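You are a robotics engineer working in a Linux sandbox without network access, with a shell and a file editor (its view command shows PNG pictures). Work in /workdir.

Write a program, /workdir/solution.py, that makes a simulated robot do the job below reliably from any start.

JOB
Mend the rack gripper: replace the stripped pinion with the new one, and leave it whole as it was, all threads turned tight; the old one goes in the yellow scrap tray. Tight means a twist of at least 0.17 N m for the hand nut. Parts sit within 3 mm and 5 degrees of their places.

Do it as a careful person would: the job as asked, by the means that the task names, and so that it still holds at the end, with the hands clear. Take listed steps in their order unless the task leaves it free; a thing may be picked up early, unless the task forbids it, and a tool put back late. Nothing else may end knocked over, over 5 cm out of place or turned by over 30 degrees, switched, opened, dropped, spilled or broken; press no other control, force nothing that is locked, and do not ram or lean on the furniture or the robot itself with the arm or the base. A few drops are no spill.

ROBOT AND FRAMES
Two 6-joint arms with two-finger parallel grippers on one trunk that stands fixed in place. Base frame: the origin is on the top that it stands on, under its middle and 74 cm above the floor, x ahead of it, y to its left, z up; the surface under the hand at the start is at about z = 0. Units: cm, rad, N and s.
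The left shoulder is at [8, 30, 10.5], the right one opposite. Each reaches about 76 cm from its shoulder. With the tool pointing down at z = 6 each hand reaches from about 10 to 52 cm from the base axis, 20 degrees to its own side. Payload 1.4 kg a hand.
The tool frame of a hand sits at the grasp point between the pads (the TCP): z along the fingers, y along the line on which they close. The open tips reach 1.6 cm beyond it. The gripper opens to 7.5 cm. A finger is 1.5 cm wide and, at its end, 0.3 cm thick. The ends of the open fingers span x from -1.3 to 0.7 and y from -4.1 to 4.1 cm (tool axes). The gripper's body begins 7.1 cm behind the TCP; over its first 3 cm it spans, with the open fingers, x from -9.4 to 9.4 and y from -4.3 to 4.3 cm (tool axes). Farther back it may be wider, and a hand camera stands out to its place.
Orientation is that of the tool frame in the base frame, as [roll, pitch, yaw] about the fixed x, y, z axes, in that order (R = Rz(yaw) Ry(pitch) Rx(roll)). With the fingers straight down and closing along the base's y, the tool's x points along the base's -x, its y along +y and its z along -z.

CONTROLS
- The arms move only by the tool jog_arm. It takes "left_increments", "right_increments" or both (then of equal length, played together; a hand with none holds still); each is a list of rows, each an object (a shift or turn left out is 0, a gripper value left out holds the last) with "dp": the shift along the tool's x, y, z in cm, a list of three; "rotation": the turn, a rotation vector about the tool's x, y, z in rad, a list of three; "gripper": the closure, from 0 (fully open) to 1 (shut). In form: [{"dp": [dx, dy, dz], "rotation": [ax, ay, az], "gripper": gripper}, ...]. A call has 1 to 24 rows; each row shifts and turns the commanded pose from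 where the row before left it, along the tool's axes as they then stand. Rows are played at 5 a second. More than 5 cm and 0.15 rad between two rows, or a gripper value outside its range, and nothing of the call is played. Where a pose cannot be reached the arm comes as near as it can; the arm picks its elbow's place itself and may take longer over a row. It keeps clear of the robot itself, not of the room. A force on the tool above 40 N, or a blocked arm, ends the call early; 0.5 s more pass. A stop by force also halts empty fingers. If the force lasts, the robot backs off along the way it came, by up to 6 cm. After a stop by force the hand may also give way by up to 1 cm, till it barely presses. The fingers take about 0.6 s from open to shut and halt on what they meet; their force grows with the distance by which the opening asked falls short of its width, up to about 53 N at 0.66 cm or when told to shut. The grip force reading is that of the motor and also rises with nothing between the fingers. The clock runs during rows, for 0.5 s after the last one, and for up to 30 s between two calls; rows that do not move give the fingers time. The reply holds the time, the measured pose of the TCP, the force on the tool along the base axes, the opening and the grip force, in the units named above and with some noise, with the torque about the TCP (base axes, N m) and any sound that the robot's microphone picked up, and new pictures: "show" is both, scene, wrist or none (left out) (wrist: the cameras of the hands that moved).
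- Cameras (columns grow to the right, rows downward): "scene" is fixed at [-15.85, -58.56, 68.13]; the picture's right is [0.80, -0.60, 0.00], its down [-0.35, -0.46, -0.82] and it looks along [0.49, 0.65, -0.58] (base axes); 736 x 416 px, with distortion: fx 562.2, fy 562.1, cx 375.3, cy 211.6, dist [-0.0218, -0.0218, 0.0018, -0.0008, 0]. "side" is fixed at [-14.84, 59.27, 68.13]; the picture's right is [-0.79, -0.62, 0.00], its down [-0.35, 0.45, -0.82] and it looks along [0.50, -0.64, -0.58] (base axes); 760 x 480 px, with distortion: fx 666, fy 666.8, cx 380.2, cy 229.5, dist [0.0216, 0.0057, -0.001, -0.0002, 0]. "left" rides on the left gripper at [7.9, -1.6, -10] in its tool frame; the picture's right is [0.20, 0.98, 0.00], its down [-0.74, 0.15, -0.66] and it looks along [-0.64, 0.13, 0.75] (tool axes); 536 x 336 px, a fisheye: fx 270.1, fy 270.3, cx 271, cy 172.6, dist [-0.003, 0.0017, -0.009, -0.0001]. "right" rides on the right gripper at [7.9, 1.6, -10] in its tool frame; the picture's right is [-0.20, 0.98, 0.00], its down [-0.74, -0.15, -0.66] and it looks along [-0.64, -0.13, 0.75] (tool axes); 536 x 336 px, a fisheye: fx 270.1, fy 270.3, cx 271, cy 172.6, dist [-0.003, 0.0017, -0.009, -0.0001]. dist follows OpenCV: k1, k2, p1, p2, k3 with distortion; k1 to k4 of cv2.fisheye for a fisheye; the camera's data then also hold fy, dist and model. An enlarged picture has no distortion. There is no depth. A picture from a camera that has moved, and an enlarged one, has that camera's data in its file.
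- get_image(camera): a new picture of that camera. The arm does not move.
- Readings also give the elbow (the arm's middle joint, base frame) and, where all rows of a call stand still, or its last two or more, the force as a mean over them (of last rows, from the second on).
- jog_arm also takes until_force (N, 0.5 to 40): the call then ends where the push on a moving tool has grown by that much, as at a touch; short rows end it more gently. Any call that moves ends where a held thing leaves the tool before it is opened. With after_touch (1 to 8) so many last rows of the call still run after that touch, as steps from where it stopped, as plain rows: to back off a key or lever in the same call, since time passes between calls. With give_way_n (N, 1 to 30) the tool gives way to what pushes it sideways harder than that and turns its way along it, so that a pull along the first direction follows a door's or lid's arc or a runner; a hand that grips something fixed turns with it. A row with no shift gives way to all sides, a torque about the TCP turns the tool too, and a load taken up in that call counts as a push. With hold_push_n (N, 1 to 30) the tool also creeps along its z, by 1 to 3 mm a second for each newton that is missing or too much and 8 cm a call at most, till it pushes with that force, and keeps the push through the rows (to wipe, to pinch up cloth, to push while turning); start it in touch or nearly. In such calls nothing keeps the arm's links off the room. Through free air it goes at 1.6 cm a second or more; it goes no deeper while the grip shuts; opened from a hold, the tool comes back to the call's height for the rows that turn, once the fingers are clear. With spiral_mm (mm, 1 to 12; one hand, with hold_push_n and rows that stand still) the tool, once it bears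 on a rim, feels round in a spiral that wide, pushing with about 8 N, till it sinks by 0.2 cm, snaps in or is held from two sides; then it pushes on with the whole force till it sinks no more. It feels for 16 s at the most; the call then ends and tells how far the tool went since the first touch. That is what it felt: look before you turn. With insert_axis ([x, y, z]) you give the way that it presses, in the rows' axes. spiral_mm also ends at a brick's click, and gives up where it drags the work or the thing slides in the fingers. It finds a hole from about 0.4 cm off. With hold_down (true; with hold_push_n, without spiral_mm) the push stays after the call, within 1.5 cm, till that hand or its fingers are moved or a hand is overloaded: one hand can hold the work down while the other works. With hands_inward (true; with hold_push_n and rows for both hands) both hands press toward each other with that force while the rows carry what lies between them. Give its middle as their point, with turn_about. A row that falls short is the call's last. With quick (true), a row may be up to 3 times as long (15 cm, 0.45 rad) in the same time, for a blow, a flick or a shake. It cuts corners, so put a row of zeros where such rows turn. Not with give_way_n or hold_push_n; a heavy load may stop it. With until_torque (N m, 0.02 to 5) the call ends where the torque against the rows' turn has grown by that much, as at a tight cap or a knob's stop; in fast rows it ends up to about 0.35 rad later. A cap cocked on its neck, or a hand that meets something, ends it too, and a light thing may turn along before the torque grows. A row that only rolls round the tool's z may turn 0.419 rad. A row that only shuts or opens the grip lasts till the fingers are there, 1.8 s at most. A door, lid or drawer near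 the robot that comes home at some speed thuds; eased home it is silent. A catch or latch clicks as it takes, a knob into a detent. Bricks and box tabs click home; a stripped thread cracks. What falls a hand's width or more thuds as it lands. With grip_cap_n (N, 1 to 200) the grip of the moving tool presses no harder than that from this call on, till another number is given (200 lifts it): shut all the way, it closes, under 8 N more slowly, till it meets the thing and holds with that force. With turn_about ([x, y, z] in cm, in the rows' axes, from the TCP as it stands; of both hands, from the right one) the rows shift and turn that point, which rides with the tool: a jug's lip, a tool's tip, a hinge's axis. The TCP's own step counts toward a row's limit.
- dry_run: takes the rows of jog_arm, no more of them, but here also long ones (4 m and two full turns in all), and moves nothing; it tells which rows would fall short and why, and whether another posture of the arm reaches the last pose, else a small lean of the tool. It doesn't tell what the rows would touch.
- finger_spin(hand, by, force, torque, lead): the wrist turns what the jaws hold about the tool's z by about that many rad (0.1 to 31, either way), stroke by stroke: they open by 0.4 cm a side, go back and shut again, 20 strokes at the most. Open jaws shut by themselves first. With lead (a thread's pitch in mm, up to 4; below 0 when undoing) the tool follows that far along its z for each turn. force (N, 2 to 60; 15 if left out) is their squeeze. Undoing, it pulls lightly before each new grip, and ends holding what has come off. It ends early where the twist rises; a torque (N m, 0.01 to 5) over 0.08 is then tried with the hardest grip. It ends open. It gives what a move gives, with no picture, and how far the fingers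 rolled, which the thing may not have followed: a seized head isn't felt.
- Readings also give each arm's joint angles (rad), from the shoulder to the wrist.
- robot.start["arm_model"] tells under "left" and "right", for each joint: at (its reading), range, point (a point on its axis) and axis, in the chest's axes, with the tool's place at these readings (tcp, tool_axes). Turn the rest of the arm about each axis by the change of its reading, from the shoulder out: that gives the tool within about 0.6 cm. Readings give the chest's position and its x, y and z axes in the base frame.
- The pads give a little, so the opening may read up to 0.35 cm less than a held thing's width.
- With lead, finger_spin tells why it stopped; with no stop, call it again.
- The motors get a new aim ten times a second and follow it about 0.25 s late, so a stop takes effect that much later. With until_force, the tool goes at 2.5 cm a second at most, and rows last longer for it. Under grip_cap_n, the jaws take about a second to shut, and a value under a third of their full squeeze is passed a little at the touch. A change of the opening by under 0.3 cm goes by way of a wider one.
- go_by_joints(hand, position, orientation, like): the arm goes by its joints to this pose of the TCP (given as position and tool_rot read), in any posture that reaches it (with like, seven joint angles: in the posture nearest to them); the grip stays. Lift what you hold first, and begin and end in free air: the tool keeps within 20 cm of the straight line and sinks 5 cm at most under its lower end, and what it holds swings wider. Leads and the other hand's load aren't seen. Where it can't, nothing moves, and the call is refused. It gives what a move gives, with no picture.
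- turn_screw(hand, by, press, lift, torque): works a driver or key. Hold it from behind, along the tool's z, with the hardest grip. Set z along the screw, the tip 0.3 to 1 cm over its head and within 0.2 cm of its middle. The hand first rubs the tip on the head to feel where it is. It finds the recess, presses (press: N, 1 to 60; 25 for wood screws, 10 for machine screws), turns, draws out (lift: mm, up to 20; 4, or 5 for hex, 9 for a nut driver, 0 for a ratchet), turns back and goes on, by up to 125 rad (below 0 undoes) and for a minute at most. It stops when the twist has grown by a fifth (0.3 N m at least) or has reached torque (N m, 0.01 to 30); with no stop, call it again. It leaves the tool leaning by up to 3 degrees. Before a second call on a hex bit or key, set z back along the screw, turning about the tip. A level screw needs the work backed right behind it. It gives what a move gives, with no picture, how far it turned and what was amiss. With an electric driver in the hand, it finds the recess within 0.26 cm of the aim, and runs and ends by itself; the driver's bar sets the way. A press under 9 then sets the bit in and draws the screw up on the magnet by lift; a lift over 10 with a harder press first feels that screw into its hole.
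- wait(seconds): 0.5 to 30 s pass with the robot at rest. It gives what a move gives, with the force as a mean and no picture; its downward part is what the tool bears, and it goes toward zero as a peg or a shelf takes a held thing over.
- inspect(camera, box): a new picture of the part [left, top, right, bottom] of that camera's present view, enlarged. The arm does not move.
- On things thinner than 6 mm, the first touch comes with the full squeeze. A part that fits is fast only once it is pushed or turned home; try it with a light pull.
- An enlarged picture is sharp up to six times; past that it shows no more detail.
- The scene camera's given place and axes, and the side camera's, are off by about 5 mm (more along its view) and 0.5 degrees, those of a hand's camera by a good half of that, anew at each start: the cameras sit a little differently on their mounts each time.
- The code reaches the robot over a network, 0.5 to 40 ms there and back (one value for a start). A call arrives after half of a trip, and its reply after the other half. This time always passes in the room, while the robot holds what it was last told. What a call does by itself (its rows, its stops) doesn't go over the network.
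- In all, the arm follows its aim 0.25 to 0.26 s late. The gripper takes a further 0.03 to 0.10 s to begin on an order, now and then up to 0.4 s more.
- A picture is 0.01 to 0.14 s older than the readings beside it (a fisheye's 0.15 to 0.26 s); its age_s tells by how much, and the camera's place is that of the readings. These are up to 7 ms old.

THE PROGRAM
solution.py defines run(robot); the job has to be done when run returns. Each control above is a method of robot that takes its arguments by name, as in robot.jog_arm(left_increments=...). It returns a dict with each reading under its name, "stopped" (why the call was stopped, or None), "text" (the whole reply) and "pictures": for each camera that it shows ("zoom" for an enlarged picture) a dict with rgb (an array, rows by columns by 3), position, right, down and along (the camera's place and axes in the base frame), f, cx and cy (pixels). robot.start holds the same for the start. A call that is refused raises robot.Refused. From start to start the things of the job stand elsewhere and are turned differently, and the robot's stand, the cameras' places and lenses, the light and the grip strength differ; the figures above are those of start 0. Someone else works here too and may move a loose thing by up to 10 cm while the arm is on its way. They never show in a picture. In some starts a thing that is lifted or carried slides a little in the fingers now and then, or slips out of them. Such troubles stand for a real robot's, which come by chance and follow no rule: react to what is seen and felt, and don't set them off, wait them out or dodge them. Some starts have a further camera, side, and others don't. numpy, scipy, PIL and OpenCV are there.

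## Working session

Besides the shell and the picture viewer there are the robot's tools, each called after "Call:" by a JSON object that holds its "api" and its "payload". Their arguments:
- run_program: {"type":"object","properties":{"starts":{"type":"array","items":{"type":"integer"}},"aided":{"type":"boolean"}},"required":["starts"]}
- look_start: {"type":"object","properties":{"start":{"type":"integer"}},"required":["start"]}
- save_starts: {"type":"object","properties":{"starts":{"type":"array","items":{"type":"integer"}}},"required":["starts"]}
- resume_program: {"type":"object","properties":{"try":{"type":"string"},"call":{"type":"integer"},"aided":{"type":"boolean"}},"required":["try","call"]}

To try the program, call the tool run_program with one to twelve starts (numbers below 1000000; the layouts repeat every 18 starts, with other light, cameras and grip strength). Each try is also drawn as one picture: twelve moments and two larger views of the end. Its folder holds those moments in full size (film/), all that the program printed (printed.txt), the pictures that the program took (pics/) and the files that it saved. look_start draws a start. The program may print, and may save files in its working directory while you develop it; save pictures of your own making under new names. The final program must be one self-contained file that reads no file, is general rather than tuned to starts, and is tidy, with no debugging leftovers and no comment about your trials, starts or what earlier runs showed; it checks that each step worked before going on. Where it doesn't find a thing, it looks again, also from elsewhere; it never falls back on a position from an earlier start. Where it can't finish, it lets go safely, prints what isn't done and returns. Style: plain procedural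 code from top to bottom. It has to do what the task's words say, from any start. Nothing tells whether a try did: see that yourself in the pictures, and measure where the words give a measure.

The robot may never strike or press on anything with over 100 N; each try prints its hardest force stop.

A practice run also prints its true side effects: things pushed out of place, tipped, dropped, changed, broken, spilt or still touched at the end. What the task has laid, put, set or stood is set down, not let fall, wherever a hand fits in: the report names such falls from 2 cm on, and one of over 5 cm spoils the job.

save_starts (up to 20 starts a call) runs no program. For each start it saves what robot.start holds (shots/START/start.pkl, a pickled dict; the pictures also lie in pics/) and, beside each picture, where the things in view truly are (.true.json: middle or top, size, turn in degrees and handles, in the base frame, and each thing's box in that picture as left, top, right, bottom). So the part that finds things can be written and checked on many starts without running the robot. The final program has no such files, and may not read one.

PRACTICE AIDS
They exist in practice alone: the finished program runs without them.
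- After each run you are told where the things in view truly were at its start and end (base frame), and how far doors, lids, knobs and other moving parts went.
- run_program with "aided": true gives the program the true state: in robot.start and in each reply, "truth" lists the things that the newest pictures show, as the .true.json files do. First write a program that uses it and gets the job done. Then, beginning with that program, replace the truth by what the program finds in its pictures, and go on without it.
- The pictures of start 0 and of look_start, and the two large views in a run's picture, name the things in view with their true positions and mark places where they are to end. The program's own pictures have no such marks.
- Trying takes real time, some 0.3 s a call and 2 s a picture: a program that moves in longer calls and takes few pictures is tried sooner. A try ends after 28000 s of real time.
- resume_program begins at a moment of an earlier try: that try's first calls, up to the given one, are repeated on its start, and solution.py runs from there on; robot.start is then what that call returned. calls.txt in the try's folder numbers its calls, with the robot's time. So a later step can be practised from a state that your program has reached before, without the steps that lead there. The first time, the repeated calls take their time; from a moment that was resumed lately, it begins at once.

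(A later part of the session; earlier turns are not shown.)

```bash
cd /workdir; cat dev/p6_looking.py dev/p7_finding.py
```

```text
# ---------------------------------------------------------------- looking

def view(robot, room, camera, points=None):
    """A new picture; with points, one that is enlarged to take them in. Its screens are solids that hide things."""
    picture = dict(room["cameras"][camera], screens=[])
    arm = room["arms"].get(camera)
    if arm:
        tool = true_pose(arm)
        picture.update(pose=tool @ arm["mount"], screens=placed(tool, finger_shape(arm["opening"]))[1])
    if points is None:
        picture["rgb"] = robot.get_image(camera=camera)["pictures"][camera]["rgb"]
        if not arm or arm["calibrated"]:
            room["bare"] |= cv2.erode(plan_view(picture, "table", 0), np.ones((3, 3), np.uint8)) > 0.9
        return picture
    size, pixels = np.array(picture["rgb"].shape[1::-1]), project(picture, points)
    low = np.clip(pixels.min(0), 0, size - 24)
    box = [int(v) for v in (*low, *np.clip(pixels.max(0), low + 24, size))]
    zoom = robot.inspect(camera=camera, box=box)["pictures"]["zoom"]
    zoom = {key: zoom[key] for key in ("rgb", "f", "cx", "cy")}
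    return prepared(dict(zoom, **{key: picture[key] for key in ("pose", "screens", "green")}), points.mean(0), 75)


def around(points, margin):
    return (points[:, None] + block((-margin, margin), (-margin, margin), [0])).reshape(-1, 3)


def rack_pose(side, shift):
    return upright([0, side * shift, 0], (side < 0) * np.pi)


def housing_shape(room):
    """The body, the racks' fingers and the parts that are known to sit in their places."""
    racks = [placed(rack_pose(side, shift), rack_shape(teeth=False)) for side, shift in zip((1, -1), room["racks"])]
    parts = [placed(inverse(room["housing"]) @ part["pose"], hub_shape() if 0 < part["period"] < 1 else part["shape"])
             for part in room["parts"] if part["seated"] and not part["lost"]]
    return joined([body_shape()] + racks + parts)


def fit_housing(robot, room, camera, span):
    """An enlarged picture of the housing, where it seems to stand in it, and the fit's quality."""
    H = room["housing"]
    picture = view(robot, room, camera, around(carry(H, block((-4.5, 4.5), (-7, 7), (4, 8))), 0.6 * span))
    arm, guesses = room["arms"].get(camera), [H]
    if arm and arm["held"]:
        picture["screens"] += placed(true_pose(arm) @ arm["hold"], arm["held"]["shape"])[1]
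    if span > 1:
        guesses = [H @ upright([0, 0, z], yaw) for z in span * np.linspace(-0.6, 0.6, 5) for yaw in (-0.09, 0, 0.09)]
    return picture, *find_shape(picture, guesses, housing_shape(room), span, [1.5, 1.5, 1.5, 0.06, 0.06, 0.1], 8)


def note_housing(room, pose):
    """The housing stands level on the table at this pose, with the parts that sit on it."""
    pose = upright([*pose[:2, 3], 0], heading(pose))
    for part in room["parts"]:
        if part["seated"]:
            part["pose"] = pose @ inverse(room["housing"]) @ part["pose"]
    room["housing"] = pose


def take_bearings(robot, room, arm, span=0.6):
    """Tell from a picture of the housing where the hand truly is, or that the housing has moved; returns the picture."""
    fits = [fit_housing(robot, room, arm["hand"], span)]
    if fits[0][2] < 0.55:
        fits.append(fit_housing(robot, room, arm["hand"], 3))
    picture, T, quality = max(fits, key=lambda fit: fit[2])
    if quality < GOOD_FIT:
        room["housing lost"] = True
        raise Trouble(f"the {arm['hand']} hand's camera does not make out the housing")
    change = difference(T, room["housing"])
    if length(change[:2]) > 2 or abs(change[5]) > 0.08:
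        note_housing(room, T)
    mend = room["housing"] @ inverse(T)
    arm["offsets"] += np.linalg.solve(forward(arm, arm["joints"] + arm["offsets"])[1],
                                      difference(mend @ true_pose(arm), true_pose(arm)))
    return dict(picture, pose=mend @ picture["pose"], screens=[carry(mend, s) for s in picture["screens"]])


def measure_racks(room, picture):
    """How far each rack's finger stands outward of the place in rack_shape."""
    edges, solids = housing_shape(room)
    picture = dict(picture, screens=picture["screens"] + [carry(room["housing"], s) for s in solids[:5] + solids[9:]])
    for k, side in enumerate((1, -1)):
        guesses = [room["housing"] @ rack_pose(side, shift) for shift in np.arange(-2, 0.9, 0.07)]
        T = best_guesses(picture, guesses, rack_shape(), 0)[0]
        T, quality = fit_shape(picture, T, rack_shape(), [0.02, 0.3, 0.01, 0.001, 0.001, 0.001], (4, 3, 2.5))
        if quality > 0.35:
            room["racks"][k] = side * (inverse(room["housing"]) @ T)[1, 3]


def calibrate_camera(robot, room, arm):
    """Find where the camera sits on the hand from the look of the open fingers."""
    edges = finger_shape(7.5)[0]
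    for yaw in (0, 0.9, -0.9, 1.6, -1.6):
        glide(robot, arm, downward(rest_pose(arm)[:3, 3], yaw), 2.5)
        tool = true_pose(arm)
        picture = dict(view(robot, room, arm["hand"], carry(tool, block([0.7], (-4.6, 4.6), (2.5, -2)))), screens=[])
        T, quality = find_shape(picture, [tool], (edges, []), 0.9, [0.4, 0.4, 0.4, 0.006, 0.006, 0.006])
        if quality > 0.75:
            arm.update(mount=inverse(T) @ picture["pose"], mounted=True)
            return
    raise Trouble(f"the {arm['hand']} hand's camera does not make out its fingers")


def calibrate_arm(robot, room, arm, first):
    """Fit the joints' offsets, and for the first arm the housing's place too, to several views of the housing."""
    H, views = room["housing"], []

    def misfit(x):
        seen = [difference(H @ upright([*x[:2], 0], x[2]) @ tool, forward(arm, joints + x[3:])[0]) for joints, tool in views]
        return np.r_[np.ravel(seen / np.repeat([0.08, 0.006], 3)), x[:3] / [1.3, 1.3, 0.08] * (1 if first else 1000),
                     x[3:] / 0.025]

    def add_view(span):
        _, T, quality = fit_housing(robot, room, arm["hand"], span)
        if quality > GOOD_FIT:
            views.append((arm["joints"], inverse(T) @ true_pose(arm)))
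            x = least_squares(misfit, np.zeros(9)).x
            note_housing(room, H @ upright([*x[:2], 0], x[2]))
            arm["offsets"] = x[3:]

    for swerve in (0, 0.25, -0.25):
        if not views:
            go_to_look(robot, room, arm, H[:3, 3], swerve)
            add_view(4)
    if not views:
        room["housing lost"] = True
        raise Trouble(f"the {arm['hand']} hand's camera does not make out the housing")
    for roll in (1.2, -1.2, 0) if first else ():
        arrive(robot, room, arm, over_housing(room, arm, roll))
        add_view(1.2)
    arm["calibrated"] = True


def fit_part(picture, guesses, part, span, tries=2):
    return find_shape(picture, guesses, part["shape"], span, [1, 1, 1, 0.05, 0.05, 0.2 if part["period"] else 0.001], tries)


def facing(picture, T):
    """The cosine of the angle at which the camera sees a flat thing's face."""
    ray = picture["pose"][:3, 3] - T[:3, 3]
    return abs(T[:3, 2] @ ray) / length(ray)


def credible(room, picture, part, T, quality):
    """A fit of the clear cover counts in full only if much of its face is in view, tinted and outside the housing."""
    if part["colour"] == "tinted":
        face = np.r_[rectangle(4, 2.4, 0.4, 0.6), rectangle(2.3, 1.4, 0.4, 0.6)]
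        u, v = edge_pixels(picture, T, visible_edges(picture, T, (face, [])))[0].astype(int).T
        quality *= min(facing(picture, T) * len(u) / len(face) / 0.45, 1)
        quality *= min(colour_mask(picture, "tinted")[v, u].sum() / (0.8 * len(u) + 1), 1)
        quality *= (np.abs(carry(inverse(room["housing"]) @ T, face[:, :3])) > [4, 7.2, DECK - 0.6]).any(1).mean() ** 3
    return T, quality


def best_fit(room, picture, guesses, part, span):
    """The best fit of a part from many rough guesses, and its quality; ever fewer are tried on ever sharper pictures."""
    edges, solids = part["shape"]
    coarse, finer = (prepared(picture, guesses[0][:3, 3], scale) for scale in (24 / span, 110 / part["radius"]))
    starts = best_guesses(dict(coarse, screens=[]), guesses, (edges[::3], solids), span)[:400]
    fits = [credible(room, coarse, part, T, 1 - rank / 4000) for rank, T in enumerate(starts)]
    freedom = [1, 1, 1, 0.15, 0.15, 0.2 if part["period"] else 0.001]
    for sharper, count in ((finer, 30), (picture, 8)):
        fits = [credible(room, sharper, part, *fit_shape(sharper, T, part["shape"], freedom, (8, 6, 5, 4, 3, 2.5)))
                for T, _ in sorted(fits, key=lambda fit: -fit[1])[:count]]
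    return max(fits, key=lambda fit: fit[1])


def refined(room, picture, part, best):
    """A fit that is only fair may have the tilt or the distance wrong, so better ones are sought around it."""
    for _ in range(2):
        T, quality = best
        if 0.25 < quality < 0.75:
            ray = T[:3, 3] - picture["pose"][:3, 3]
            guesses = [displaced(T, np.r_[stretch * ray, tip]) for stretch in (-0.1, -0.04, 0, 0.04, 0.1)
                       for tip in block(*[np.linspace(-0.3, 0.3, 5)] * 2, (-0.1, 0, 0.1))]
            best = max(best, best_fit(room, picture, guesses, part, 0.25 * part["radius"]), key=lambda fit: fit[1])
    return best


def note_pose(room, part, T, quality=1.0):
    """Note where a part is seen, and whether that is its place in the housing; a nut may stand higher on its stud.

    Tells whether the sighting counts: a poor one does not, nor one in mid-air, nor one of a like part known to be there.
    """
    likes = [other for other in room["parts"]
             if other["name"] != part["name"] and other["period"] == part["period"] and not other["lost"]]
    grounded = -3.5 < carry(T, part["outline"])[:, 2].min() < (10.5 if at_housing(room, T[:3, 3], 2) else 3.5)
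    if quality < GOOD_FIT or not grounded or any(length(T[:3, 3] - other["pose"][:3, 3]) < 1.8 for other in likes):
        return False
    if not askew(T):
        T = upright(T[:3, 3], heading(T))
    place = room["housing"] @ part["place"]
    miss = difference(T, place)
    rise = np.clip(miss[2], 0, THREAD_LENGTH if part["colour"] == "blue" else 0)
    seated = not askew(T) and length(miss[:2]) < 0.45 and abs(miss[2] - rise) < 0.5
    if part["colour"] == "tinted":
        seated = seated and abs(wrap(heading(T) - heading(place), np.pi)) < 0.1
    part.update(pose=raised(place, rise) if seated else T, seated=seated, lost=False)
    return True


def view_among(robot, room, camera, points):
    """An enlarged picture in which the housing counts as a screen."""
    picture = view(robot, room, camera, points)
    return dict(picture, screens=picture["screens"] + [carry(room["housing"], s) for s in housing_shape(room)[1][:9]])


def sight_part(robot, room, camera, part, span):
    """Look closely at a part that should lie near its noted pose; tells whether it does, and notes how."""
    pose = part["pose"]
    picture = view_among(robot, room, camera, around(part_points(part), span + 0.2))
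    guesses = [pose @ upright([0, 0, 0], yaw) for yaw in (np.linspace(-0.19, 0.19, 7) if part["period"] else [0])]
    if part["colour"] == "blue":
        guesses.append(pose @ frame([0, 0, part["height"]], turn([np.pi, 0, 0])))
    fit = credible(room, picture, part, *fit_part(picture, guesses, part, span))
    return note_pose(room, part, *(refined(room, picture, part, fit) if 0.1 < lean(pose) < 3 else fit))


def resting_turns(part):
    """Rotations in which a fallen part may have come to rest."""
    if part["colour"] == "tinted":
        tilts, ways, yaws = (0.25, 0.5, 0.8, 1.1), 8, np.arange(18) * np.pi / 18
    else:
        tilts, ways, yaws = (0.4, np.pi / 2, 2.1), 16, np.unique(np.arange(3) * part["period"] / 3)
    tips = [(0, 0, 0)] + [(np.pi, 0, 0)] * (part["colour"] != "tinted")
    tips += [tilt * point for tilt in tilts for point in circle(0, 0, 0, 1, ways)[:, :3]]
    return [turn(tip) @ turn([0, 0, yaw]) for tip in tips for yaw in yaws]


def search_for(robot, room, camera, part, eye, place):
    """Look for a part that may lie anyhow, on the table or the housing, near the line of sight from eye to a place."""
    span, guesses = max(1.2, 0.7 * part["radius"]), []
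    if at_housing(room, at_height(eye, place, 6), span):
        place = at_height(eye, place, 6)
    picture = view_among(robot, room, camera, around(place + block([0], [0], (-1, 1)), span + part["radius"]))
    for R, level in product(resting_turns(part), (0, FLOOR, DECK, 6.2, STUD_TOP)):
        points = part["outline"] @ R.T
        T = frame(at_height(eye, place, level + points[:, 2].mean() - points[:, 2].min()) - points.mean(0), R)
        if (level == 0 or at_housing(room, T[:3, 3], span)) and (part["colour"] != "tinted" or facing(picture, T) > 0.45):
            guesses.append(T)
    return note_pose(room, part, *refined(room, picture, part, best_fit(room, picture, guesses, part, span)))


def check_hold(robot, room, arm):
    """Measure how the part lies in the fingers."""
    part, tool = arm["held"], true_pose(arm)
    picture = view(robot, room, arm["hand"], around(carry(tool @ arm["hold"], part["outline"]), 0.4))
    T, quality = fit_part(picture, [tool @ arm["hold"]], part, 0.6)
    if quality < 0.62:
        guesses = [tool @ frame([0, 0, 1], turn([0, tilt, 0])) @ frame([0, 0, slide - 1]) @ arm["hold"]
                   for tilt in np.linspace(-0.6, 0.6, 9) for slide in (0, 0.4)]
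        T, quality = fit_part(picture, guesses, part, 0.8, 6)
    if quality > GOOD_FIT:
        arm["hold"] = inverse(tool) @ T
    return quality > GOOD_FIT


# ---------------------------------------------------------------- finding things

def fixed_pictures(robot, room):
    return [(camera, view(robot, room, camera)) for camera in room["cameras"] if camera not in room["arms"]]


def pictures_from_everywhere(robot, room, near):
    """Yields cameras, their pictures and, for a hand's, the place that it looks at: ever more places around near."""
    for x, y, swerve in ((0, 0, 0), (0, 0, 0.4), (0, 13, 0), (0, -13, 0), (-13, 0, 0), (8, 0, 0),
                         (0, 30, 0), (0, -30, 0), (-18, 20, 0), (-18, -20, 0), (0, 0, -0.4)):
        if not swerve:
            yield from ((camera, picture, None) for camera, picture in fixed_pictures(robot, room))
        place = np.array([near[0] + x, near[1] + y, 0])
        arm = min(room["arms"].values(), key=lambda arm: polar(arm, place)[0] - 8 * arm["calibrated"])
        make_ready(robot, room, arm)
        try:
            go_to_look(robot, room, arm, place, swerve)
        except NoWay:
            continue
        if arm["held"] is None:
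            open_clear(robot, room, arm, 7.5)
        yield arm["hand"], view(robot, room, arm["hand"]), place


def find_housing(robot, room):
    before = room["housing"]
    for camera, picture, _ in pictures_from_everywhere(robot, room, before[:2, 3]):
        for score, pose in spot(picture, "red")[:2]:
            if score > 0.1:
                note_housing(room, upright(pose[:3, 3], heading(before) + wrap(heading(pose) - heading(before), np.pi)))
                _, T, quality = fit_housing(robot, room, camera, 2)
                if quality > 0.4:
                    room["housing lost"] = False
                    middle = at_height(picture["pose"][:3, 3], carry(T, [0, 0, DECK]), DECK)
                    return note_housing(room, upright(middle, heading(T)))
                note_housing(room, before)
    raise Unseen("the gripper is nowhere to be seen")


def find_tray(robot, room):
    for _, picture, _ in pictures_from_everywhere(robot, room, room["housing"][:2, 3]):
        radius, pose = spot_tray(picture)
        if radius > 3.2:
            room["tray"] = pose
            return
    raise Unseen("the yellow tray is nowhere to be seen")


def recognise(robot, room, camera, picture, part):
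    """Try the places in this picture where the part may stand alone; notes it if one of them bears a closer look."""
    for score, pose in spot(picture, part["colour"]):
        trial = dict(part, pose=pose)
        if score > 0.25 and sight_part(robot, room, camera, trial, 1.2):
            lowest = part_points(trial)[:, 2].min()
            if lean(trial["pose"]) < 0.25 and abs(lowest) < 3.5:
                return note_pose(room, part, raised(trial["pose"], -lowest))
    return False


def find_part(robot, room, part):
    for camera, picture, place in pictures_from_everywhere(robot, room, part["pose"][:2, 3]):
        if recognise(robot, room, camera, picture, part):
            return
        if place is None:
            continue
        if at_housing(room, place, 3):
            take_bearings(robot, room, room["arms"][camera], 1.5)
            trial = dict(part, pose=room["housing"] @ part["place"])
            if sight_part(robot, room, camera, trial, 1) and note_pose(room, part, trial["pose"]):
                return
        for score, pose in spot(picture, part["colour"], place):
            if score > 0.2 and search_for(robot, room, camera, part, picture["pose"][:3, 3], pose[:3, 3] + [0, 0, 1]):
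                return
    raise Unseen(f"the {part['name']} is nowhere to be seen")


def lies_in_tray(robot, room, arm, part):
    """Tells whether the hand's camera sees the tray's yellow all around the part."""
    picture, ring = view(robot, room, arm["hand"]), np.abs(length(GRID - part["pose"][:2, 3]) - 2.5) < 0.5
    return plan_view(picture, "yellow", 1)[ring].mean() > 2 * plan_view(picture, "table", 1)[ring].mean() + 0.15


def keep_track(robot, room):
    """Note it if someone has moved the tray or the new pinion."""
    for camera, picture in fixed_pictures(robot, room):
        radius, pose = spot_tray(picture)
        if radius > 4.2 and length(pose[:2, 3] - room["tray"][:2, 3]) > 3:
            room["tray"] = pose
        for part in room["parts"]:
            if part["colour"] == "white" and not part["seated"]:
                score, pose = spot(picture, "white")[0]
                if score > 0.75 and length(pose[:2, 3] - part["pose"][:2, 3]) > 3:
                    recognise(robot, room, camera, picture, part)


def make_ready(robot, room, arm):
    for other in room["arms"].values():
        if not other["mounted"]:
            calibrate_camera(robot, room, other)
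        elif other is not arm:
            withdraw(robot, room, other)
    if not arm["calibrated"] and not room["housing lost"]:
        calibrate_arm(robot, room, arm, not any(other["calibrated"] for other in room["arms"].values()))
```

```bash
cd /workdir; cat dev/p8_handling.py
```

```text
# ---------------------------------------------------------------- handling parts

def grasp_for(room, arm, part, pose, need=0.4, square=True):
    """The best tool pose for taking a part at this pose; None if the arm has none.

    A grasp that need not be square may lean against the part's axis; on the cover it may also be off the middle, and
    aslant across its width.
    """
    cover, depth = part["colour"] == "tinted", (part["height"] - part["grip"]) / 2
    yaws = (0, np.pi) if cover else YAWS + np.arctan2(pose[2, 1], pose[2, 0] + 1e-6)
    fingers, bottom = hand_points(part["gape"]), carry(pose, part["outline"])[:, 2].min()
    pitches = [0] if square else np.arange(-20, 20) * np.pi / 20
    slants = product((0, -1.3, 1.3, -2.6, 2.6), (0, -0.2, 0.2, -0.38, 0.38)) if cover and not square else [(0, 0)]
    choices = []
    for yaw, pitch, (along, roll) in product(yaws, pitches, slants):
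        T = pose @ downward([0, 0, part["grip"] + depth], yaw) @ frame([along, 0, 0], turn([0, pitch, 0]))
        T = T @ frame(rotation=turn([roll, 0, 0])) @ frame([0, 0, depth - TIP + abs(roll) * part["width"] / 2])
        sunk = max(bottom + 0.1 - carry(T, fingers)[:, 2].min(), 0)
        if np.pi - lean(T) < MOST_LEAN and sunk < depth + 0.1:
            cost = 6 * (abs(pitch) + abs(roll)) + 0.4 * abs(along) + 4 * sunk + 2 * abs(T[2, 1])
            choices.append((cost, raised(T, sunk)))
    return best_pose(room, arm, choices, part, need)


def free_spot(room, part, arms):
    """A bare place near the housing where each of the arms can set the part down and take it again."""
    H = room["housing"]
    spare = CELL * cv2.distanceTransform(((ground(room, [part]) == 0) & room["bare"]).astype(np.uint8), cv2.DIST_L2, 5)
    spare -= part["radius"]
    costs = length(GRID - H[:2, 3] + [5, 0]) + 15 * np.maximum(2.6 - spare, 0) + 3 * np.maximum(12 - GRID[..., 0], 0)
    for other in room["parts"]:
        if other["colour"] == "white" and other is not part:
            costs += 3 * np.maximum(part["radius"] + 8 - length(GRID - other["pose"][:2, 3]), 0)
    for arm in arms:
        radii = length(GRID - arm["pivots"][0, :2])
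        costs += 3 * np.maximum(radii - 34, 0) + 3 * np.maximum(19 - radii, 0)
    for need in (1.6, 0.4):
        left = np.where(spare > 1.2, costs, np.inf)
        for _ in range(15):
            cell = GRID[np.unravel_index(left.argmin(), left.shape)]
            pose = upright([*cell, 0], heading(H))
            if left.min() < np.inf and all(grasp_for(room, arm, part, pose, need) is not None for arm in arms):
                return pose
            left[length(GRID - cell) < 3] = np.inf
    raise Trouble(f"there is no free place for the {part['name']}")


def approach_housing(robot, room, arm, T):
    """Before the hand comes down to T among the housing's parts, see from above that it still stands there."""
    if T is not None and at_housing(room, T[:3, 3]) and length(meant_pose(arm)[:2, 3] - T[:2, 3]) > 5:
        travel(robot, room, arm, raised(T, max(12.8 - T[2, 3], 0)))
        take_bearings(robot, room, arm, 1.5)


def hover_over(robot, room, arm, part, choose):
    """Bring the open fingers exactly over a part; choose gives the grasp. Returns it, or None if the part is gone."""
    open_clear(robot, room, arm, part["gape"])
    approach_housing(robot, room, arm, choose())
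    grasp = choose()
    for attempt in range(7):
        if grasp is None:
            return None
        before, rough = part["pose"], attempt == 0 and not part["seated"]
        clearance = max(1.6 if part["colour"] == "tinted" else 0.7, 2.2 * rough)
        hover = grasp @ frame([0, 0, carry(inverse(grasp), part_points(part))[:, 2].min() - TIP - clearance])
        arrive(robot, room, arm, hover)
        if at_housing(room, part["pose"][:3, 3]):
            take_bearings(robot, room, arm)
        if not part["seated"] and not sight_part(robot, room, arm["hand"], part, 2.5 if rough else 0.5):
            part["lost"] = True
            return None
        move = part["pose"] @ inverse(before)
        if part["colour"] != "tinted":
            axis = np.cross(before[:3, 2], part["pose"][:3, 2])
            move = frame(part["pose"][:3, 3], turn(axis)) @ frame(-before[:3, 3])
        miss = difference(move @ hover, true_pose(arm))
        alike = before[:3, 2] @ part["pose"][:3, 2] > 0.99
        settled = length(miss[:2]) < 0.1 + 0.03 * attempt and abs(miss[2]) < 0.3 + 0.04 * attempt
        if alike and settled and abs(miss[5]) < 0.025 + 0.005 * attempt and not rough:
            return move @ grasp
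        grasp = move @ grasp if attempt and alike and length(miss[:3]) < 1 else choose()
    raise Trouble(f"the hand does not settle over the {part['name']}")


def pick_up(robot, room, arm, part, need, square):
    """Grip a part and lift it clear, unless it is not found where it was or cannot be reached after all."""
    make_ready(robot, room, arm)
    grasp = hover_over(robot, room, arm, part, lambda: grasp_for(room, arm, part, part["pose"], need, square))
    if grasp is None:
        return
    glide(robot, arm, grasp)
    if held_up(arm) > 0.55:
        for other in room["parts"]:
            other["lost"] |= other is part or not other["seated"] and length(other["pose"][:2, 3] - grasp[:2, 3]) < 7
        raise Trouble(f"the fingers met something on their way down to the {part['name']}")
    part["squeezed"] = part["width"] - 0.7
    set_opening(robot, arm, part["squeezed"])
    if not -0.25 < arm["opening"] - part["width"] < 0.45:
        part["lost"] = True
        raise Trouble(f"the fingers have no proper hold of the {part['name']}")
    hold = inverse(true_pose(arm)) @ part["pose"]
    aside = carry(hold, [0, 0, (part["grip"] + part["height"]) / 2])[1]
    arm.update(held=part, hold=frame([0, -aside, 0]) @ hold)
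    part["seated"] = False
    lowest = part_points(part)[:, 2].min()
    shift_up(robot, arm, max(STUD_TOP + 0.7 - lowest, 0.8) if at_housing(room, part["pose"][:3, 3]) else 0.8)


def held_square(arm):
    return np.pi - lean(arm["hold"]) < 0.15 and abs(arm["hold"][0, 3]) < 0.8


def stance(arm):
    """The frame under the held part, in the tool's, that is level when the part is as upright as the hand can turn it."""
    hold = arm["hold"]
    axis = np.cross([0, 0, -1], hold[:3, 2])
    R = turn(-max(np.pi - lean(hold) - MOST_LEAN, 0) * axis / (length(axis) + 1e-9)) @ hold[:3, :3]
    points = carry(hold, arm["held"]["outline"]) @ R
    lowest = min(points[:, 2].min(), (hand_points(arm["opening"]) @ R)[:, 2].min())
    return frame(R @ [*points[:, :2].mean(0), lowest], R)


def let_go(robot, arm):
    part = arm["held"]
    shift_up(robot, arm, np.clip(held_up(arm) - 0.05, 0, 1))
    if not part["seated"]:
        part["pose"] = true_pose(arm) @ arm["hold"]
    arm["held"] = None
    set_opening(robot, arm, part["gape"])
    shift_up(robot, arm, max(part_points(part)[:, 2].max() + 0.8 + TIP - meant_pose(arm)[2, 3], 0), 0.8)


def placing_for(room, arm, goal, yaws=YAWS, need=0.4):
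    below = inverse(stance(arm))
    tool = best_pose(room, arm, [(0, goal @ upright([0, 0, 0], yaw) @ below) for yaw in yaws], arm["held"], need)
    if tool is None:
        raise Trouble(f"the {arm['hand']} hand cannot bring the {arm['held']['name']} to its place")
    return tool


def touch_down(robot, arm, depth):
    """Go down in steps till the hand no longer follows; tells whether that happened within this depth."""
    for _ in range(int(depth / 0.5)):
        before = held_up(arm)
        shift_up(robot, arm, -0.5, 0.3)
        if held_up(arm) > max(before + 0.23, 0.35):
            return True
    return False


def set_down(robot, room, arm, goal):
    """Lower the held part till it stands at goal, let it go and see how it lies."""
    part = arm["held"]
    travel(robot, room, arm, raised(placing_for(room, arm, goal), 2.6))
    check_hold(robot, room, arm)
    tool = raised(placing_for(room, arm, goal), 2.6)
    if length(difference(tool, meant_pose(arm))[3:]) > 0.1:
        travel(robot, room, arm, tool)
    shift_up(robot, arm, -0.6, 0.3)
    if not touch_down(robot, arm, 6) or (true_pose(arm) @ stance(arm))[2, 3] > goal[2, 3] + 3.2:
        room["bare"] &= length(GRID - goal[:2, 3]) > part["radius"]
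        raise Trouble(f"the {part['name']} does not come to stand where it should")
    let_go(robot, arm)
    if lean(part["pose"]) < 0.6:
        part["pose"] = upright([*part["pose"][:2, 3], part_points(part)[:, 2].min()], heading(part["pose"]))
    part["lost"] = not sight_part(robot, room, arm["hand"], part, 0.8)


def take(robot, room, part, wanted):
    """Get the part squarely into the wanted arm's hand; if need be, by way of the table and the other arm."""
    arms = sorted(room["arms"].values(), key=lambda arm: arm is not wanted)
    for _ in range(8):
        if part["lost"]:
            find_part(robot, room, part)
        kinds = [(-3, True)] if part["seated"] else [(0.4, True), (0.4, False), (0, False), (-3, False)]
        ways = sorted(product(kinds, arms), key=lambda way: refusals(way[1], part["pose"], [12, 12, 30, 9, 9, 9]) > 1)
        able = ((arm, *kind) for kind, arm in ways if grasp_for(room, arm, part, part["pose"], *kind) is not None)
        arm, need, square = next(able, (None, 0, False))
        if arm is None:
            part["lost"] = True
            raise Trouble(f"neither hand can get at the {part['name']}")
        pick_up(robot, room, arm, part, need, square)
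        if arm["held"]:
            if arm is wanted and held_square(arm):
                return
            set_down(robot, room, arm, free_spot(room, part, [arm, wanted]))
    raise Trouble(f"the {part['name']} cannot be picked up")


def press_home(robot, arm, tool, entries):
    """Lower the held part to the tool pose, pausing where it has entered by a little; tells whether it got there."""
    for height in entries:
        glide(robot, arm, raised(tool, height - 0.55), 0.25)
        if held_up(arm) > 0.35:
            return False
    glide(robot, arm, raised(tool, -0.3), 0.3)
    return true_pose(arm)[2, 3] < tool[2, 3] + 0.25


def seat(robot, room, arm, place, entries):
    """Put the held part on its pin or studs, at this place in the housing. Its foot meets them at the entries' heights."""
    part, entries = arm["held"], np.subtract(entries, place[2, 3])
    yaws = (0, np.pi) if part["colour"] == "tinted" else YAWS
    approach_housing(robot, room, arm, placing_for(room, arm, room["housing"] @ place, yaws, -3))
    for k, nudge in enumerate(np.r_[np.zeros((1, 6)), circle(0, 0, 0, -0.11, 4), circle(0, 0, 0, 0.17, 5)][:, :3]):
        aimed = place @ upright(nudge, 0.04 * wrap(k, 3) * (part["colour"] == "white"))
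        for attempt in range(5):
            arrive(robot, room, arm, raised(placing_for(room, arm, room["housing"] @ aimed, yaws, -3), entries[0] + 0.5))
            take_bearings(robot, room, arm)
            if not (check_hold(robot, room, arm) and held_square(arm)):
                raise Trouble(f"the {part['name']} does not lie right in the fingers")
            tool = placing_for(room, arm, room["housing"] @ aimed, yaws, -3)
            miss = difference(raised(tool, entries[0] + 0.5), true_pose(arm))
            if length(miss[:2]) < 0.06 + 0.015 * attempt and length(miss[3:]) < 0.02 + 0.005 * attempt:
                break
        if press_home(robot, arm, tool, entries):
            part.update(pose=room["housing"] @ place, seated=True)
            return
        glide(robot, arm, raised(tool, entries[0] + 0.7))
    raise Trouble(f"the {part['name']} does not go into its place")


def confirm_seat(robot, room, arm, part):
    correct_aim(arm, 0.8)
    part["lost"] = True
    take_bearings(robot, room, arm)
    part["lost"] = not sight_part(robot, room, arm["hand"], part, 0.5)
    if part["lost"] or not part["seated"]:
        raise Trouble(f"the {part['name']} does not sit in its place")


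def push_rack(robot, room, arm, side, shift, miss):
    """Shut the jaws loosely around the place where a rack's finger belongs, which slides it there."""
    def goal():
        poses = [room["housing"] @ downward([0, side * (FINGER_Y + shift), 8.9 + TIP], yaw) for yaw in (0, np.pi)]
        return min(poses, key=lambda T: abs(wrap(heading(T) - polar(arm, T[:3, 3])[1])))

    gape = 2.6 + 2 * abs(miss)
    open_clear(robot, room, arm, gape)
    for _ in range(2):
        arrive(robot, room, arm, raised(goal(), 1.7))
        take_bearings(robot, room, arm)
    glide(robot, arm, goal())
    if held_up(arm) < 0.55:
        for opening in (1.9, 1.45, gape):
            set_opening(robot, arm, opening)
    shift_up(robot, arm, 2.2, 0.8)


# ---------------------------------------------------------------- threads

def stroke_ends(arm, place):
    """The yaws between which the hand can turn about this place in one stroke."""
    yaws = polar(arm, place)[1] + np.arange(-2.3, 2.31, 0.08)
    stops = np.flatnonzero([True] + [joints_for(arm, downward(place, yaw), 0.05) is None for yaw in yaws] + [True])
    widest = np.diff(stops).argmax()
    if stops[widest + 1] - stops[widest] < 8:
        raise Trouble(f"the {arm['hand']} hand cannot turn at the stud")
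    return yaws[stops[widest]], yaws[stops[widest + 1] - 2]


def hand_yaw(arm):
    here = meant_pose(arm)
    return polar(arm, here[:3, 3])[1] + wrap(heading(here) - polar(arm, here[:3, 3])[1])


def stroke(robot, arm, place, yaw, opening=None, lift=0.0, **options):
    """Set the fingers, then turn, higher by lift, about the upright line through the place; ends there at this yaw."""
    here, first = meant_pose(arm), hand_yaw(arm)
    shares = np.cumsum(np.r_[0.35, np.ones(int(abs(yaw - first) / 0.36)), 0.35])
    poses = [downward(here[:3, 3] + share * (place - here[:3, 3]), first + share * (yaw - first))
             for share in shares / shares[-1]]
    if lift:
        poses = [raised(pose, lift) for pose in [here, here] + poses + poses[-1:]] + poses[-1:]
    return play(robot, arm, [leaning_joints(arm, pose) for pose in poses], opening, **options)


def turn_back(robot, arm, nut, yaw):
    """Let go of the nut and turn to this yaw, with the fingertips above the pinion's hub."""
    stroke(robot, arm, nut_grasp(nut), yaw, nut["gape"], 0.7)
    correct_aim(arm, 0.5)


def nut_grasp(nut):
    return nut["pose"][:3, 3] + [0, 0, nut["grip"] + TIP]


def comes_off(robot, arm):
    """Pull lightly on the nut; tells whether it follows."""
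    before = true_pose(arm)[2, 3]
    for least in (0.08, 0.45):
        shift_up(robot, arm, 0.55, 0.3)
        if true_pose(arm)[2, 3] - before < least:
            return False
    return True


def get_to_nut(robot, room, arm, nut):
    """Lower the open fingers around a nut on its stud; returns the ends of a stroke."""
    make_ready(robot, room, arm)
    ends = stroke_ends(arm, nut_grasp(nut) + [0, 0, 1.5])
    yaw = np.clip(heading(room["housing"]), ends[0] + 0.2, ends[1] - 0.2)
    glide(robot, arm, hover_over(robot, room, arm, nut, lambda: downward(nut_grasp(nut), yaw)), 0.5)
    if held_up(arm) > 0.55:
        raise Trouble(f"the fingers met something on their way down to the {nut['name']}")
    return ends


def unscrew(robot, room, arm, nut):
    """Turn a nut off its stud; ends holding it above the stud."""
    first, last = get_to_nut(robot, room, arm, nut)
    top = DECK + 0.8 + THREAD_LENGTH
    for _ in range(int(60 / (last - first))):
        turn_back(robot, arm, nut, first)
        nut["pose"] = raised(nut["pose"], min(THREAD_LEAD * (last - first), top - nut["pose"][2, 3]))
        nut["squeezed"] = nut["width"] - 0.7
        stroke(robot, arm, nut_grasp(nut), last, nut["squeezed"])
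        if arm["opening"] < nut["width"] - 0.3:
            raise Trouble(f"the fingers have no proper hold of the {nut['name']}")
        if nut["pose"][2, 3] > top - 0.05:
            hold = inverse(true_pose(arm)) @ upright([*true_pose(arm)[:2, 3], nut["pose"][2, 3]])
            if comes_off(robot, arm):
                arm.update(held=nut, hold=hold)
                nut["seated"] = False
                return shift_up(robot, arm, 0.5)
    raise Trouble(f"the {nut['name']} does not come off")


def tighten(robot, arm, nut, first):
    """Turn on in small steps; tells whether the twist on the nut has risen well above what counts as tight."""
    if hand_yaw(arm) < first + 0.8:
        turn_back(robot, arm, nut, first + 1.2)
        set_opening(robot, arm, 0)
    twists, tight = [0], False
    while len(twists) < 10 and not tight:
        twists.append(stroke(robot, arm, nut_grasp(nut), hand_yaw(arm) - 0.08)[arm["hand"] + "_moment"][2])
        tight = twists[-1] > 0.33 or min(twists[-2:]) > 0.28
    play(robot, arm, [0.7 * arm["joints"] + 0.3 * arm["meant"]])
    return tight


def screw_on(robot, arm, nut):
    """Turn a nut down its stud till it is tight; the fingers are around it."""
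    first, last = stroke_ends(arm, nut_grasp(nut) + [0, 0, 1.5])
    for _ in range(int(70 / (last - first))):
        begin = hand_yaw(arm)
        reply = stroke(robot, arm, nut_grasp(nut) - [0, 0, 0.1], first, nut["width"] - 0.7, until_torque=0.15)
        if arm["opening"] < nut["width"] - 0.3:
            raise Trouble(f"the fingers have no proper hold of the {nut['name']}")
        nut["pose"] = raised(nut["pose"], max(THREAD_LEAD * (hand_yaw(arm) - begin), DECK + 0.8 - nut["pose"][2, 3]))
        if reply["stopped"] and tighten(robot, arm, nut, first):
            return
        turn_back(robot, arm, nut, last)
    raise Trouble(f"the {nut['name']} does not get tight")
```

```bash
cd /workdir; cat dev/p9_job.py; cat dev/build.sh; cat dev/drive_drop.py; cat dev/log.py
```

```text
# ---------------------------------------------------------------- the job

def new_room(start):
    """What is known of the room; until the housing is seen, it is supposed to stand between the arms."""
    arms = {hand: new_arm(start, hand) for hand in ("left", "right")}
    H = frame(sum(rest_pose(arm)[:3, 3] for arm in arms.values()) * [0.5, 0.5, 0])
    parts = [dict(new_part(name, colour, (x, 0, z)), pose=H @ frame([x, 0, z])) for name, colour, x, z in (
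        ("near nut", "blue", -STUD_X, DECK + 0.8), ("far nut", "blue", STUD_X, DECK + 0.8), ("cover", "tinted", 0, DECK),
        ("stripped pinion", "brown", 0, FLOOR), ("new pinion", "white", 0, FLOOR))]
    parts[-1]["lost"] = True
    return {"arms": arms, "housing": H, "housing lost": True, "racks": [0.0, 0.0], "tray": None, "parts": parts,
            "cameras": {name: dict(picture, pose=camera_pose(picture), green=table_colour(picture))
                        for name, picture in start["pictures"].items()},
            "bare": np.zeros(GRID.shape[:2], bool)}


def worker(room):
    return min(room["arms"].values(), key=lambda arm: polar(arm, room["housing"][:3, 3])[0] - 2 * arm["calibrated"])


def look_at_racks(robot, room, arm):
    make_ready(robot, room, arm)
    travel(robot, room, arm, over_housing(room, arm))
    open_clear(robot, room, arm, 7.5)
    measure_racks(room, take_bearings(robot, room, arm, 1.5))


def survey(robot, room):
    """Calibrate the hand that will work on the housing, and note where the racks stand."""
    arm = worker(room)
    look_at_racks(robot, room, arm)
    view(robot, room, arm["hand"])
    room["rack places"] = list(room["racks"])


def square_racks(robot, room):
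    """Slide the racks back if they have crept from where they stood."""
    arm = worker(room)
    for tries in range(6):
        look_at_racks(robot, room, arm)
        misses = np.subtract(room["racks"], room["rack places"])
        k = np.abs(misses).argmax()
        if max(abs(misses[k]), abs(misses[0] - misses[1])) < 0.16 + 0.015 * tries:
            return
        push_rack(robot, room, arm, (1, -1)[k], room["rack places"][k], misses[k])
    raise Trouble("the racks do not go back to their places")


def take_off(robot, room, part):
    """Take a nut or the cover off the housing and set it down on the table."""
    arm = worker(room)
    keep_track(robot, room)
    place = free_spot(room, part, [arm])
    if part["seated"] and part["colour"] == "blue":
        unscrew(robot, room, arm, part)
    else:
        take(robot, room, part, arm)
    set_down(robot, room, arm, place)


def scrap(robot, room, part):
    keep_track(robot, room)
    arm = worker(room)
    if polar(arm, room["tray"][:3, 3])[0] > 43:
        arm = min(room["arms"].values(), key=lambda arm: polar(arm, room["tray"][:3, 3])[0])
    if length(part["pose"][:2, 3] - room["tray"][:2, 3]) < 9:
        make_ready(robot, room, arm)
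        go_to_look(robot, room, arm, part["pose"][:3, 3])
        if lies_in_tray(robot, room, arm, part):
            return
    take(robot, room, part, arm)
    for least in (4.4, 4, 3.4):
        travel(robot, room, arm, raised(placing_for(room, arm, room["tray"]), 7))
        radius, pose = spot_tray(view(robot, room, arm["hand"]))
        if radius < 1.5:
            break
        room["tray"] = pose
        if radius > least:
            set_down(robot, room, arm, pose)
            if part["lost"] or not lies_in_tray(robot, room, arm, part):
                raise Trouble(f"the {part['name']} is not seen in the tray")
            return
    room["tray"] = None
    raise Trouble("the tray is not where it was")


def fit_in(robot, room, part):
    """Put the new pinion on its pin, in mesh with the racks, or the cover on its studs."""
    if part["seated"]:
        return
    arm = worker(room)
    if part["colour"] == "white":
        square_racks(robot, room)
    take(robot, room, part, arm)
    if part["colour"] == "tinted":
        seat(robot, room, arm, part["place"], (STUD_TOP, FLOOR + 2.4))
    else:
        seat(robot, room, arm, part["place"] @ upright([0, 0, 0], np.mean(room["racks"]) / PITCH_RADIUS), (PIN_TOP, DECK))
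    let_go(robot, arm)
    confirm_seat(robot, room, arm, part)


def fit_nut(robot, room, nut):
    arm = worker(room)
    if nut["seated"]:
        get_to_nut(robot, room, arm, nut)
    else:
        take(robot, room, nut, arm)
        seat(robot, room, arm, raised(nut["place"], THREAD_LENGTH), [STUD_TOP])
        arm["held"] = None
    screw_on(robot, arm, nut)
    set_opening(robot, arm, nut["gape"])
    shift_up(robot, arm, 2.5, 0.8)
    confirm_seat(robot, room, arm, nut)
    if nut["pose"][2, 3] > nut["place"][2, 3] + 0.35:
        unscrew(robot, room, arm, nut)
        raise Trouble(f"the {nut['name']} got tight before it reached the cover")


def free_hands(robot, room):
    """Lift the hands straight up from whatever they are at, and set down what they hold."""
    for arm in room["arms"].values():
        if arm["held"] is None and arm["opening"] < 6:
            set_opening(robot, arm, min(arm["opening"] + 0.8, 6.25))
        if meant_pose(arm)[2, 3] < 12.5:
            with suppress(NoWay):
                shift_up(robot, arm, 13 - meant_pose(arm)[2, 3], 1)
                correct_aim(arm, 0.7)
    for arm in room["arms"].values():
        if arm["held"]:
            set_down(robot, room, arm, free_spot(room, arm["held"], [arm]))


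def find_things(robot, room):
    if room["housing lost"]:
        find_housing(robot, room)
    if room["tray"] is None:
        find_tray(robot, room)
    for part in room["parts"]:
        if part["lost"]:
            find_part(robot, room, part)


def clear_hands(robot, room):
    for arm in room["arms"].values():
        withdraw(robot, room, arm)


def attempt(robot, room, step, *arguments):
    """Do a step, and after trouble do it again with free hands; tells whether it was done."""
    troubles = []
    while len(troubles) < 10 and troubles.count(Unseen) < 2:
        try:
            if troubles:
                free_hands(robot, room)
            if step not in (free_hands, clear_hands):
                find_things(robot, room)
            step(robot, room, *arguments)
            return True
        except (Trouble, robot.Refused) as trouble:
            print("Trouble:", trouble)
            troubles.append(type(trouble))
    return False


def run(robot):
    room = new_room(robot.start)
    near, far, cover, old, new = room["parts"]
    steps = [("look the gripper over", survey), ("take off the near nut", take_off, near),
             ("take off the far nut", take_off, far), ("take off the cover", take_off, cover),
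             ("scrap the stripped pinion", scrap, old), ("fit the new pinion", fit_in, new),
             ("fit the cover", fit_in, cover), ("screw on the far nut", fit_nut, far),
             ("screw on the near nut", fit_nut, near), ("leave the racks as they were", square_racks)]
    while steps and attempt(robot, room, *steps[0][1:]):
        steps.pop(0)
    if steps:
        attempt(robot, room, free_hands)
    if not attempt(robot, room, clear_hands):
        steps.append(("take the hands away",))
    print("Not done: " + ", ".join(step[0] for step in steps) if steps else "Done.")
#!/bin/bash
cd /workdir/dev; cat p[0-9]_*.py > sol.py; python3 -c "import sol"
import sys; sys.path.insert(0,'/workdir/dev')
from log import *
PLAN={'take_off near nut':.4,'take_off far nut':.5,'scrap stripped pinion':.6,'fit_in new pinion':.6,'fit_nut far nut':.5,'fit_nut near nut':.4}
class Dropper(Spy):
    def jog_arm(s,**k):
        call=Spy.__getattr__(s,'jog_arm')
        key=[n for n in k if n.endswith('increments')][0];arm=STATE['room']['arms'][key.split('_')[0]];step=STATE['step'];rows=k[key]
        if arm['held'] and step in s.plan and len(rows)>7 and 'dp' in rows[0] and sum(length(r['dp'][:2]) for r in rows)>5:
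            share=s.plan.pop(step);way=np.cumsum([length(r['dp'][:2]) for r in rows]);n=int(np.searchsorted(way,share*way[-1]))
            part=arm['held'];rows=[dict(r) for r in rows[:n+2]]
            rows[max(len(rows)-3,0)]['gripper']=max(1-(part['width']+1)/7.5,0)
            call(**dict(k,**{key:rows}))
            r=call(**{key:[{'gripper':1-part['squeezed']/7.5}]});say('INJECTED drop of',part['name'],'share %.2f'%share,r[arm['hand']+'_position'])
            return dict(r,stopped='the held thing left the tool')
        return call(**k)
def run(robot):
    spy=Dropper(robot);rng=np.random.default_rng(int(robot.start['pictures']['scene']['rgb'].sum()))
    spy.plan={k:(rng.uniform(0.05,0.7) if k[0] in 'ts' else rng.uniform(0.3,1)) for k,p in PLAN.items() if rng.random()<p}
    if rng.random()<.5 and 'side' in robot.start['pictures']:
        spy.start=dict(robot.start,pictures={k:v for k,v in robot.start['pictures'].items() if k!='side'});print('no side camera')
    try:sol.run(spy)
    except Exception:traceback.print_exc(file=sys.stdout)
"""Development logging wrapped round sol's functions."""
from dbg import *
import time,traceback
LOG=open('log.txt','w');T0=time.time();STATE={'n':0,'calls':0,'clock':0,'truth':[]}
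def say(*a):
    print('%3d %5.0f'%(STATE['calls'],STATE['clock']),*a,file=LOG,flush=True)
class Spy:
    def __init__(s,robot,first=0):s.robot=robot;s.start=robot.start;s.Refused=robot.Refused;STATE['calls']=first
    def __getattr__(s,name):
        def f(**k):
            assert STATE['calls']<850 and time.time()-T0<4500,'capped'
            r=getattr(s.robot,name)(**k);STATE['calls']+=1
            STATE['clock']=r.get('clock',STATE['clock']);STATE['reply']=r if 'left_force' in r else STATE.get('reply')
            if r.get('truth'):
                STATE['truth']=r['truth'];now=tr('finger rack')
                if now.count(';') and now!=STATE.get('racks'):say('RACKS',now);STATE['racks']=now
                for n in('leaflet','scrap tray','parts bin','housing','dish'):
                    now=tr(n)
                    if now and now!=STATE.get(n):say('THING',n,now);STATE[n]=now
            if r.get('stopped'):say('STOPPED',r['stopped'])
            for l in r['text'].split('\n'):
                if 'sound' in l or 'hear' in l or 'short' in l:say('TEXT',l)
            return r
        return f
def tr(name=None):
    return '; '.join(f"{t['centre']} y{t['yaw']:.0f} t{t['tilt']}" for t in STATE['truth'] if name in t['name'] and 'centre' in t)
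def P(T):return '-' if T is None else f'{T[:3,3]} y{np.degrees(heading(T)):.1f} t{np.degrees(lean(T)):.1f}'
def key(part):return {'blue':'hand nut','tinted':'gear cover','brown':'stripped','white':'new pinion'}[part['colour']]
def wrapf(name,after=None,before=None):
    f=getattr(sol,name)
    def g(*a,**k):
        b=before(*a,**k) if before else None
        r=f(*a,**k)
        if after:after(r,b,*a,**k)
        return r
    setattr(sol,name,g)
def fs(r,b,picture,guesses,shape,*a,**k):
    STATE['q']=r[1];n=STATE['calls']
    cv2.imwrite('f%03d.jpg'%n,overlay(picture,r[0],shape,k=1),[1,88]);STATE['pic']=picture
    pickle.dump((dict(picture,tones=None,field=None,rgb=picture['rgb'].round().astype('u1')),guesses,r,STATE['truth']),open('f%03d.pkl'%n,'wb'));pickle.dump((shape,a,k),open('s%03d.pkl'%n,'wb'))
def force(arm):
    r=STATE['reply'];h=arm['hand'];return f"F{r[h+'_force']} Mz{r[h+'_moment'][2]} o{r[h+'_opening']} g{r[h+'_grasp_force']}"
def err(arm):return show(difference(true_pose(arm),meant_pose(arm)))
wrapf('find_shape',fs)
wrapf('best_fit',lambda r,b,room,picture,guesses,part,span:(fs(r,b,picture,guesses[:1],part['shape']),say('      best_fit q%.2f'%r[1],P(r[0]))))
wrapf('credible',lambda r,b,*a:STATE.update(cq=r[1]))
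wrapf('take_bearings',lambda r,b,robot,room,arm,*a:say('  bearings q%.2f'%STATE['q'],show(difference(true_pose(arm),b)),'err',err(arm)),lambda robot,room,arm,*a:true_pose(arm))
wrapf('calibrate_camera',lambda r,b,robot,room,arm:say('mount q%.2f'%STATE['q'],show(difference(arm['mount'],b))),lambda robot,room,arm:arm['mount'])
wrapf('calibrate_arm',lambda r,b,robot,room,arm,f:say('calibrated',arm['hand'],'q%.2f'%STATE['q'],P(room['housing']),tr('housing'),arm['offsets']*1000))
wrapf('find_housing',lambda r,b,robot,room:say('housing q%.2f'%STATE['q'],P(room['housing'])))
wrapf('find_tray',lambda r,b,robot,room:say('tray',P(room['tray']),tr('tray')))
wrapf('sight_part',lambda r,b,robot,room,c,part,span:say('  sight',c,part['name'],r,'q%.2f c%.2f'%(STATE['q'],STATE['cq']),P(part['pose']),'true',tr(key(part))))
wrapf('search_for',lambda r,b,robot,room,c,part,eye,place:say('  search',c,part['name'],place,r,'q%.2f'%STATE['q'],P(part['pose']),part['seated'],'true',tr(key(part)),'%.0fs'%(time.time()-b)),lambda *a:time.time())
wrapf('note_pose',lambda r,b,room,part,T,*a:say('    noted',r,P(T),'off place',show(difference(T,room['housing']@part['place']))[:3]) if at_housing(room,T[:3,3]) else None)
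wrapf('lies_in_tray',lambda r,b,*a:say('  in tray',r))
wrapf('pick_up',None,lambda robot,room,arm,part,need,square:say('pick_up',arm['hand'],part['name'],need,square))
wrapf('check_hold',lambda r,b,robot,room,arm:say('  hold',r,'q%.2f'%STATE['q'],show(difference(arm['hold'],b)),P(true_pose(arm)@arm['hold']),'true',tr(key(arm['held']))),lambda robot,room,arm:arm['hold'])
wrapf('fit_shape',lambda r,b,*a,**k:STATE.setdefault('qs',[]).append(round(r[1],2)))
wrapf('measure_racks',lambda r,b,room,p:say('racks',np.array(room['racks']),np.array(STATE['qs'][-2:]),tr('finger rack')))
wrapf('free_spot',lambda r,b,room,part,arms:say('spot',part['name'],P(r)))
wrapf('glide',lambda r,b,robot,arm,T,*a:say('    glide',arm['hand'],P(T),'err',err(arm),force(arm)))
wrapf('travel',lambda r,b,robot,room,arm,T:say('    travel',arm['hand'],P(T),'err',err(arm)))
wrapf('arrive',lambda r,b,robot,room,arm,T:say('    arrive',arm['hand'],P(T),'err',err(arm)))
wrapf('stroke',lambda r,b,robot,arm,*a,**k:say('    stroke err',err(arm),force(arm),tr('hand nut')))
wrapf('press_home',lambda r,b,*a:say('  press_home',r,tr('pinion'),tr('cover'),tr('rack')))
wrapf('tighten',lambda r,b,*a:say('  tighten',r))
wrapf('spot_tray',lambda r,b,p:(say('  tray spot %.1f'%r[0],P(r[1])),pickle.dump(p,open('t%03d.pkl'%STATE['calls'],'wb'))))
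_attempt=sol.attempt
def attempt(robot,room,step,*a):
    STATE['room']=room;STATE['step']=step.__name__+' '+(a[0]['name'] if a else '')
    r=_attempt(robot,room,step,*a);keep(room,STATE['step']);return r
sol.attempt=attempt
def shout(*a):
    print(*a)
    if a[0]=='Trouble:':say('!!!!!',a[1],'| nuts',tr('hand nut'),'| cover',tr('gear cover'),'| old',tr('stripped'),'| new',tr('new pinion'));keep(STATE['room'],'trouble')
    else:say('END',*a,'| nuts',tr('hand nut'),'| cover',tr('gear cover'),'| old',tr('stripped'),'| new',tr('new pinion'),'| racks',tr('finger rack'),'| H',tr('housing'))
sol.print=shout
def keep(room,name):
    pickle.dump(room,open('room%d.pkl'%STATE['calls'],'wb'));say('=====',name,'real %.0f'%(time.time()-T0))
def restore(robot,run,call):
    room=pickle.load(open(f'/workdir/runs/{run}/room{call}.pkl','rb'))
    for arm in room['arms'].values():note_reply(arm,robot.start) if 'left_position' in robot.start else None
    return Spy(robot,call),room
```

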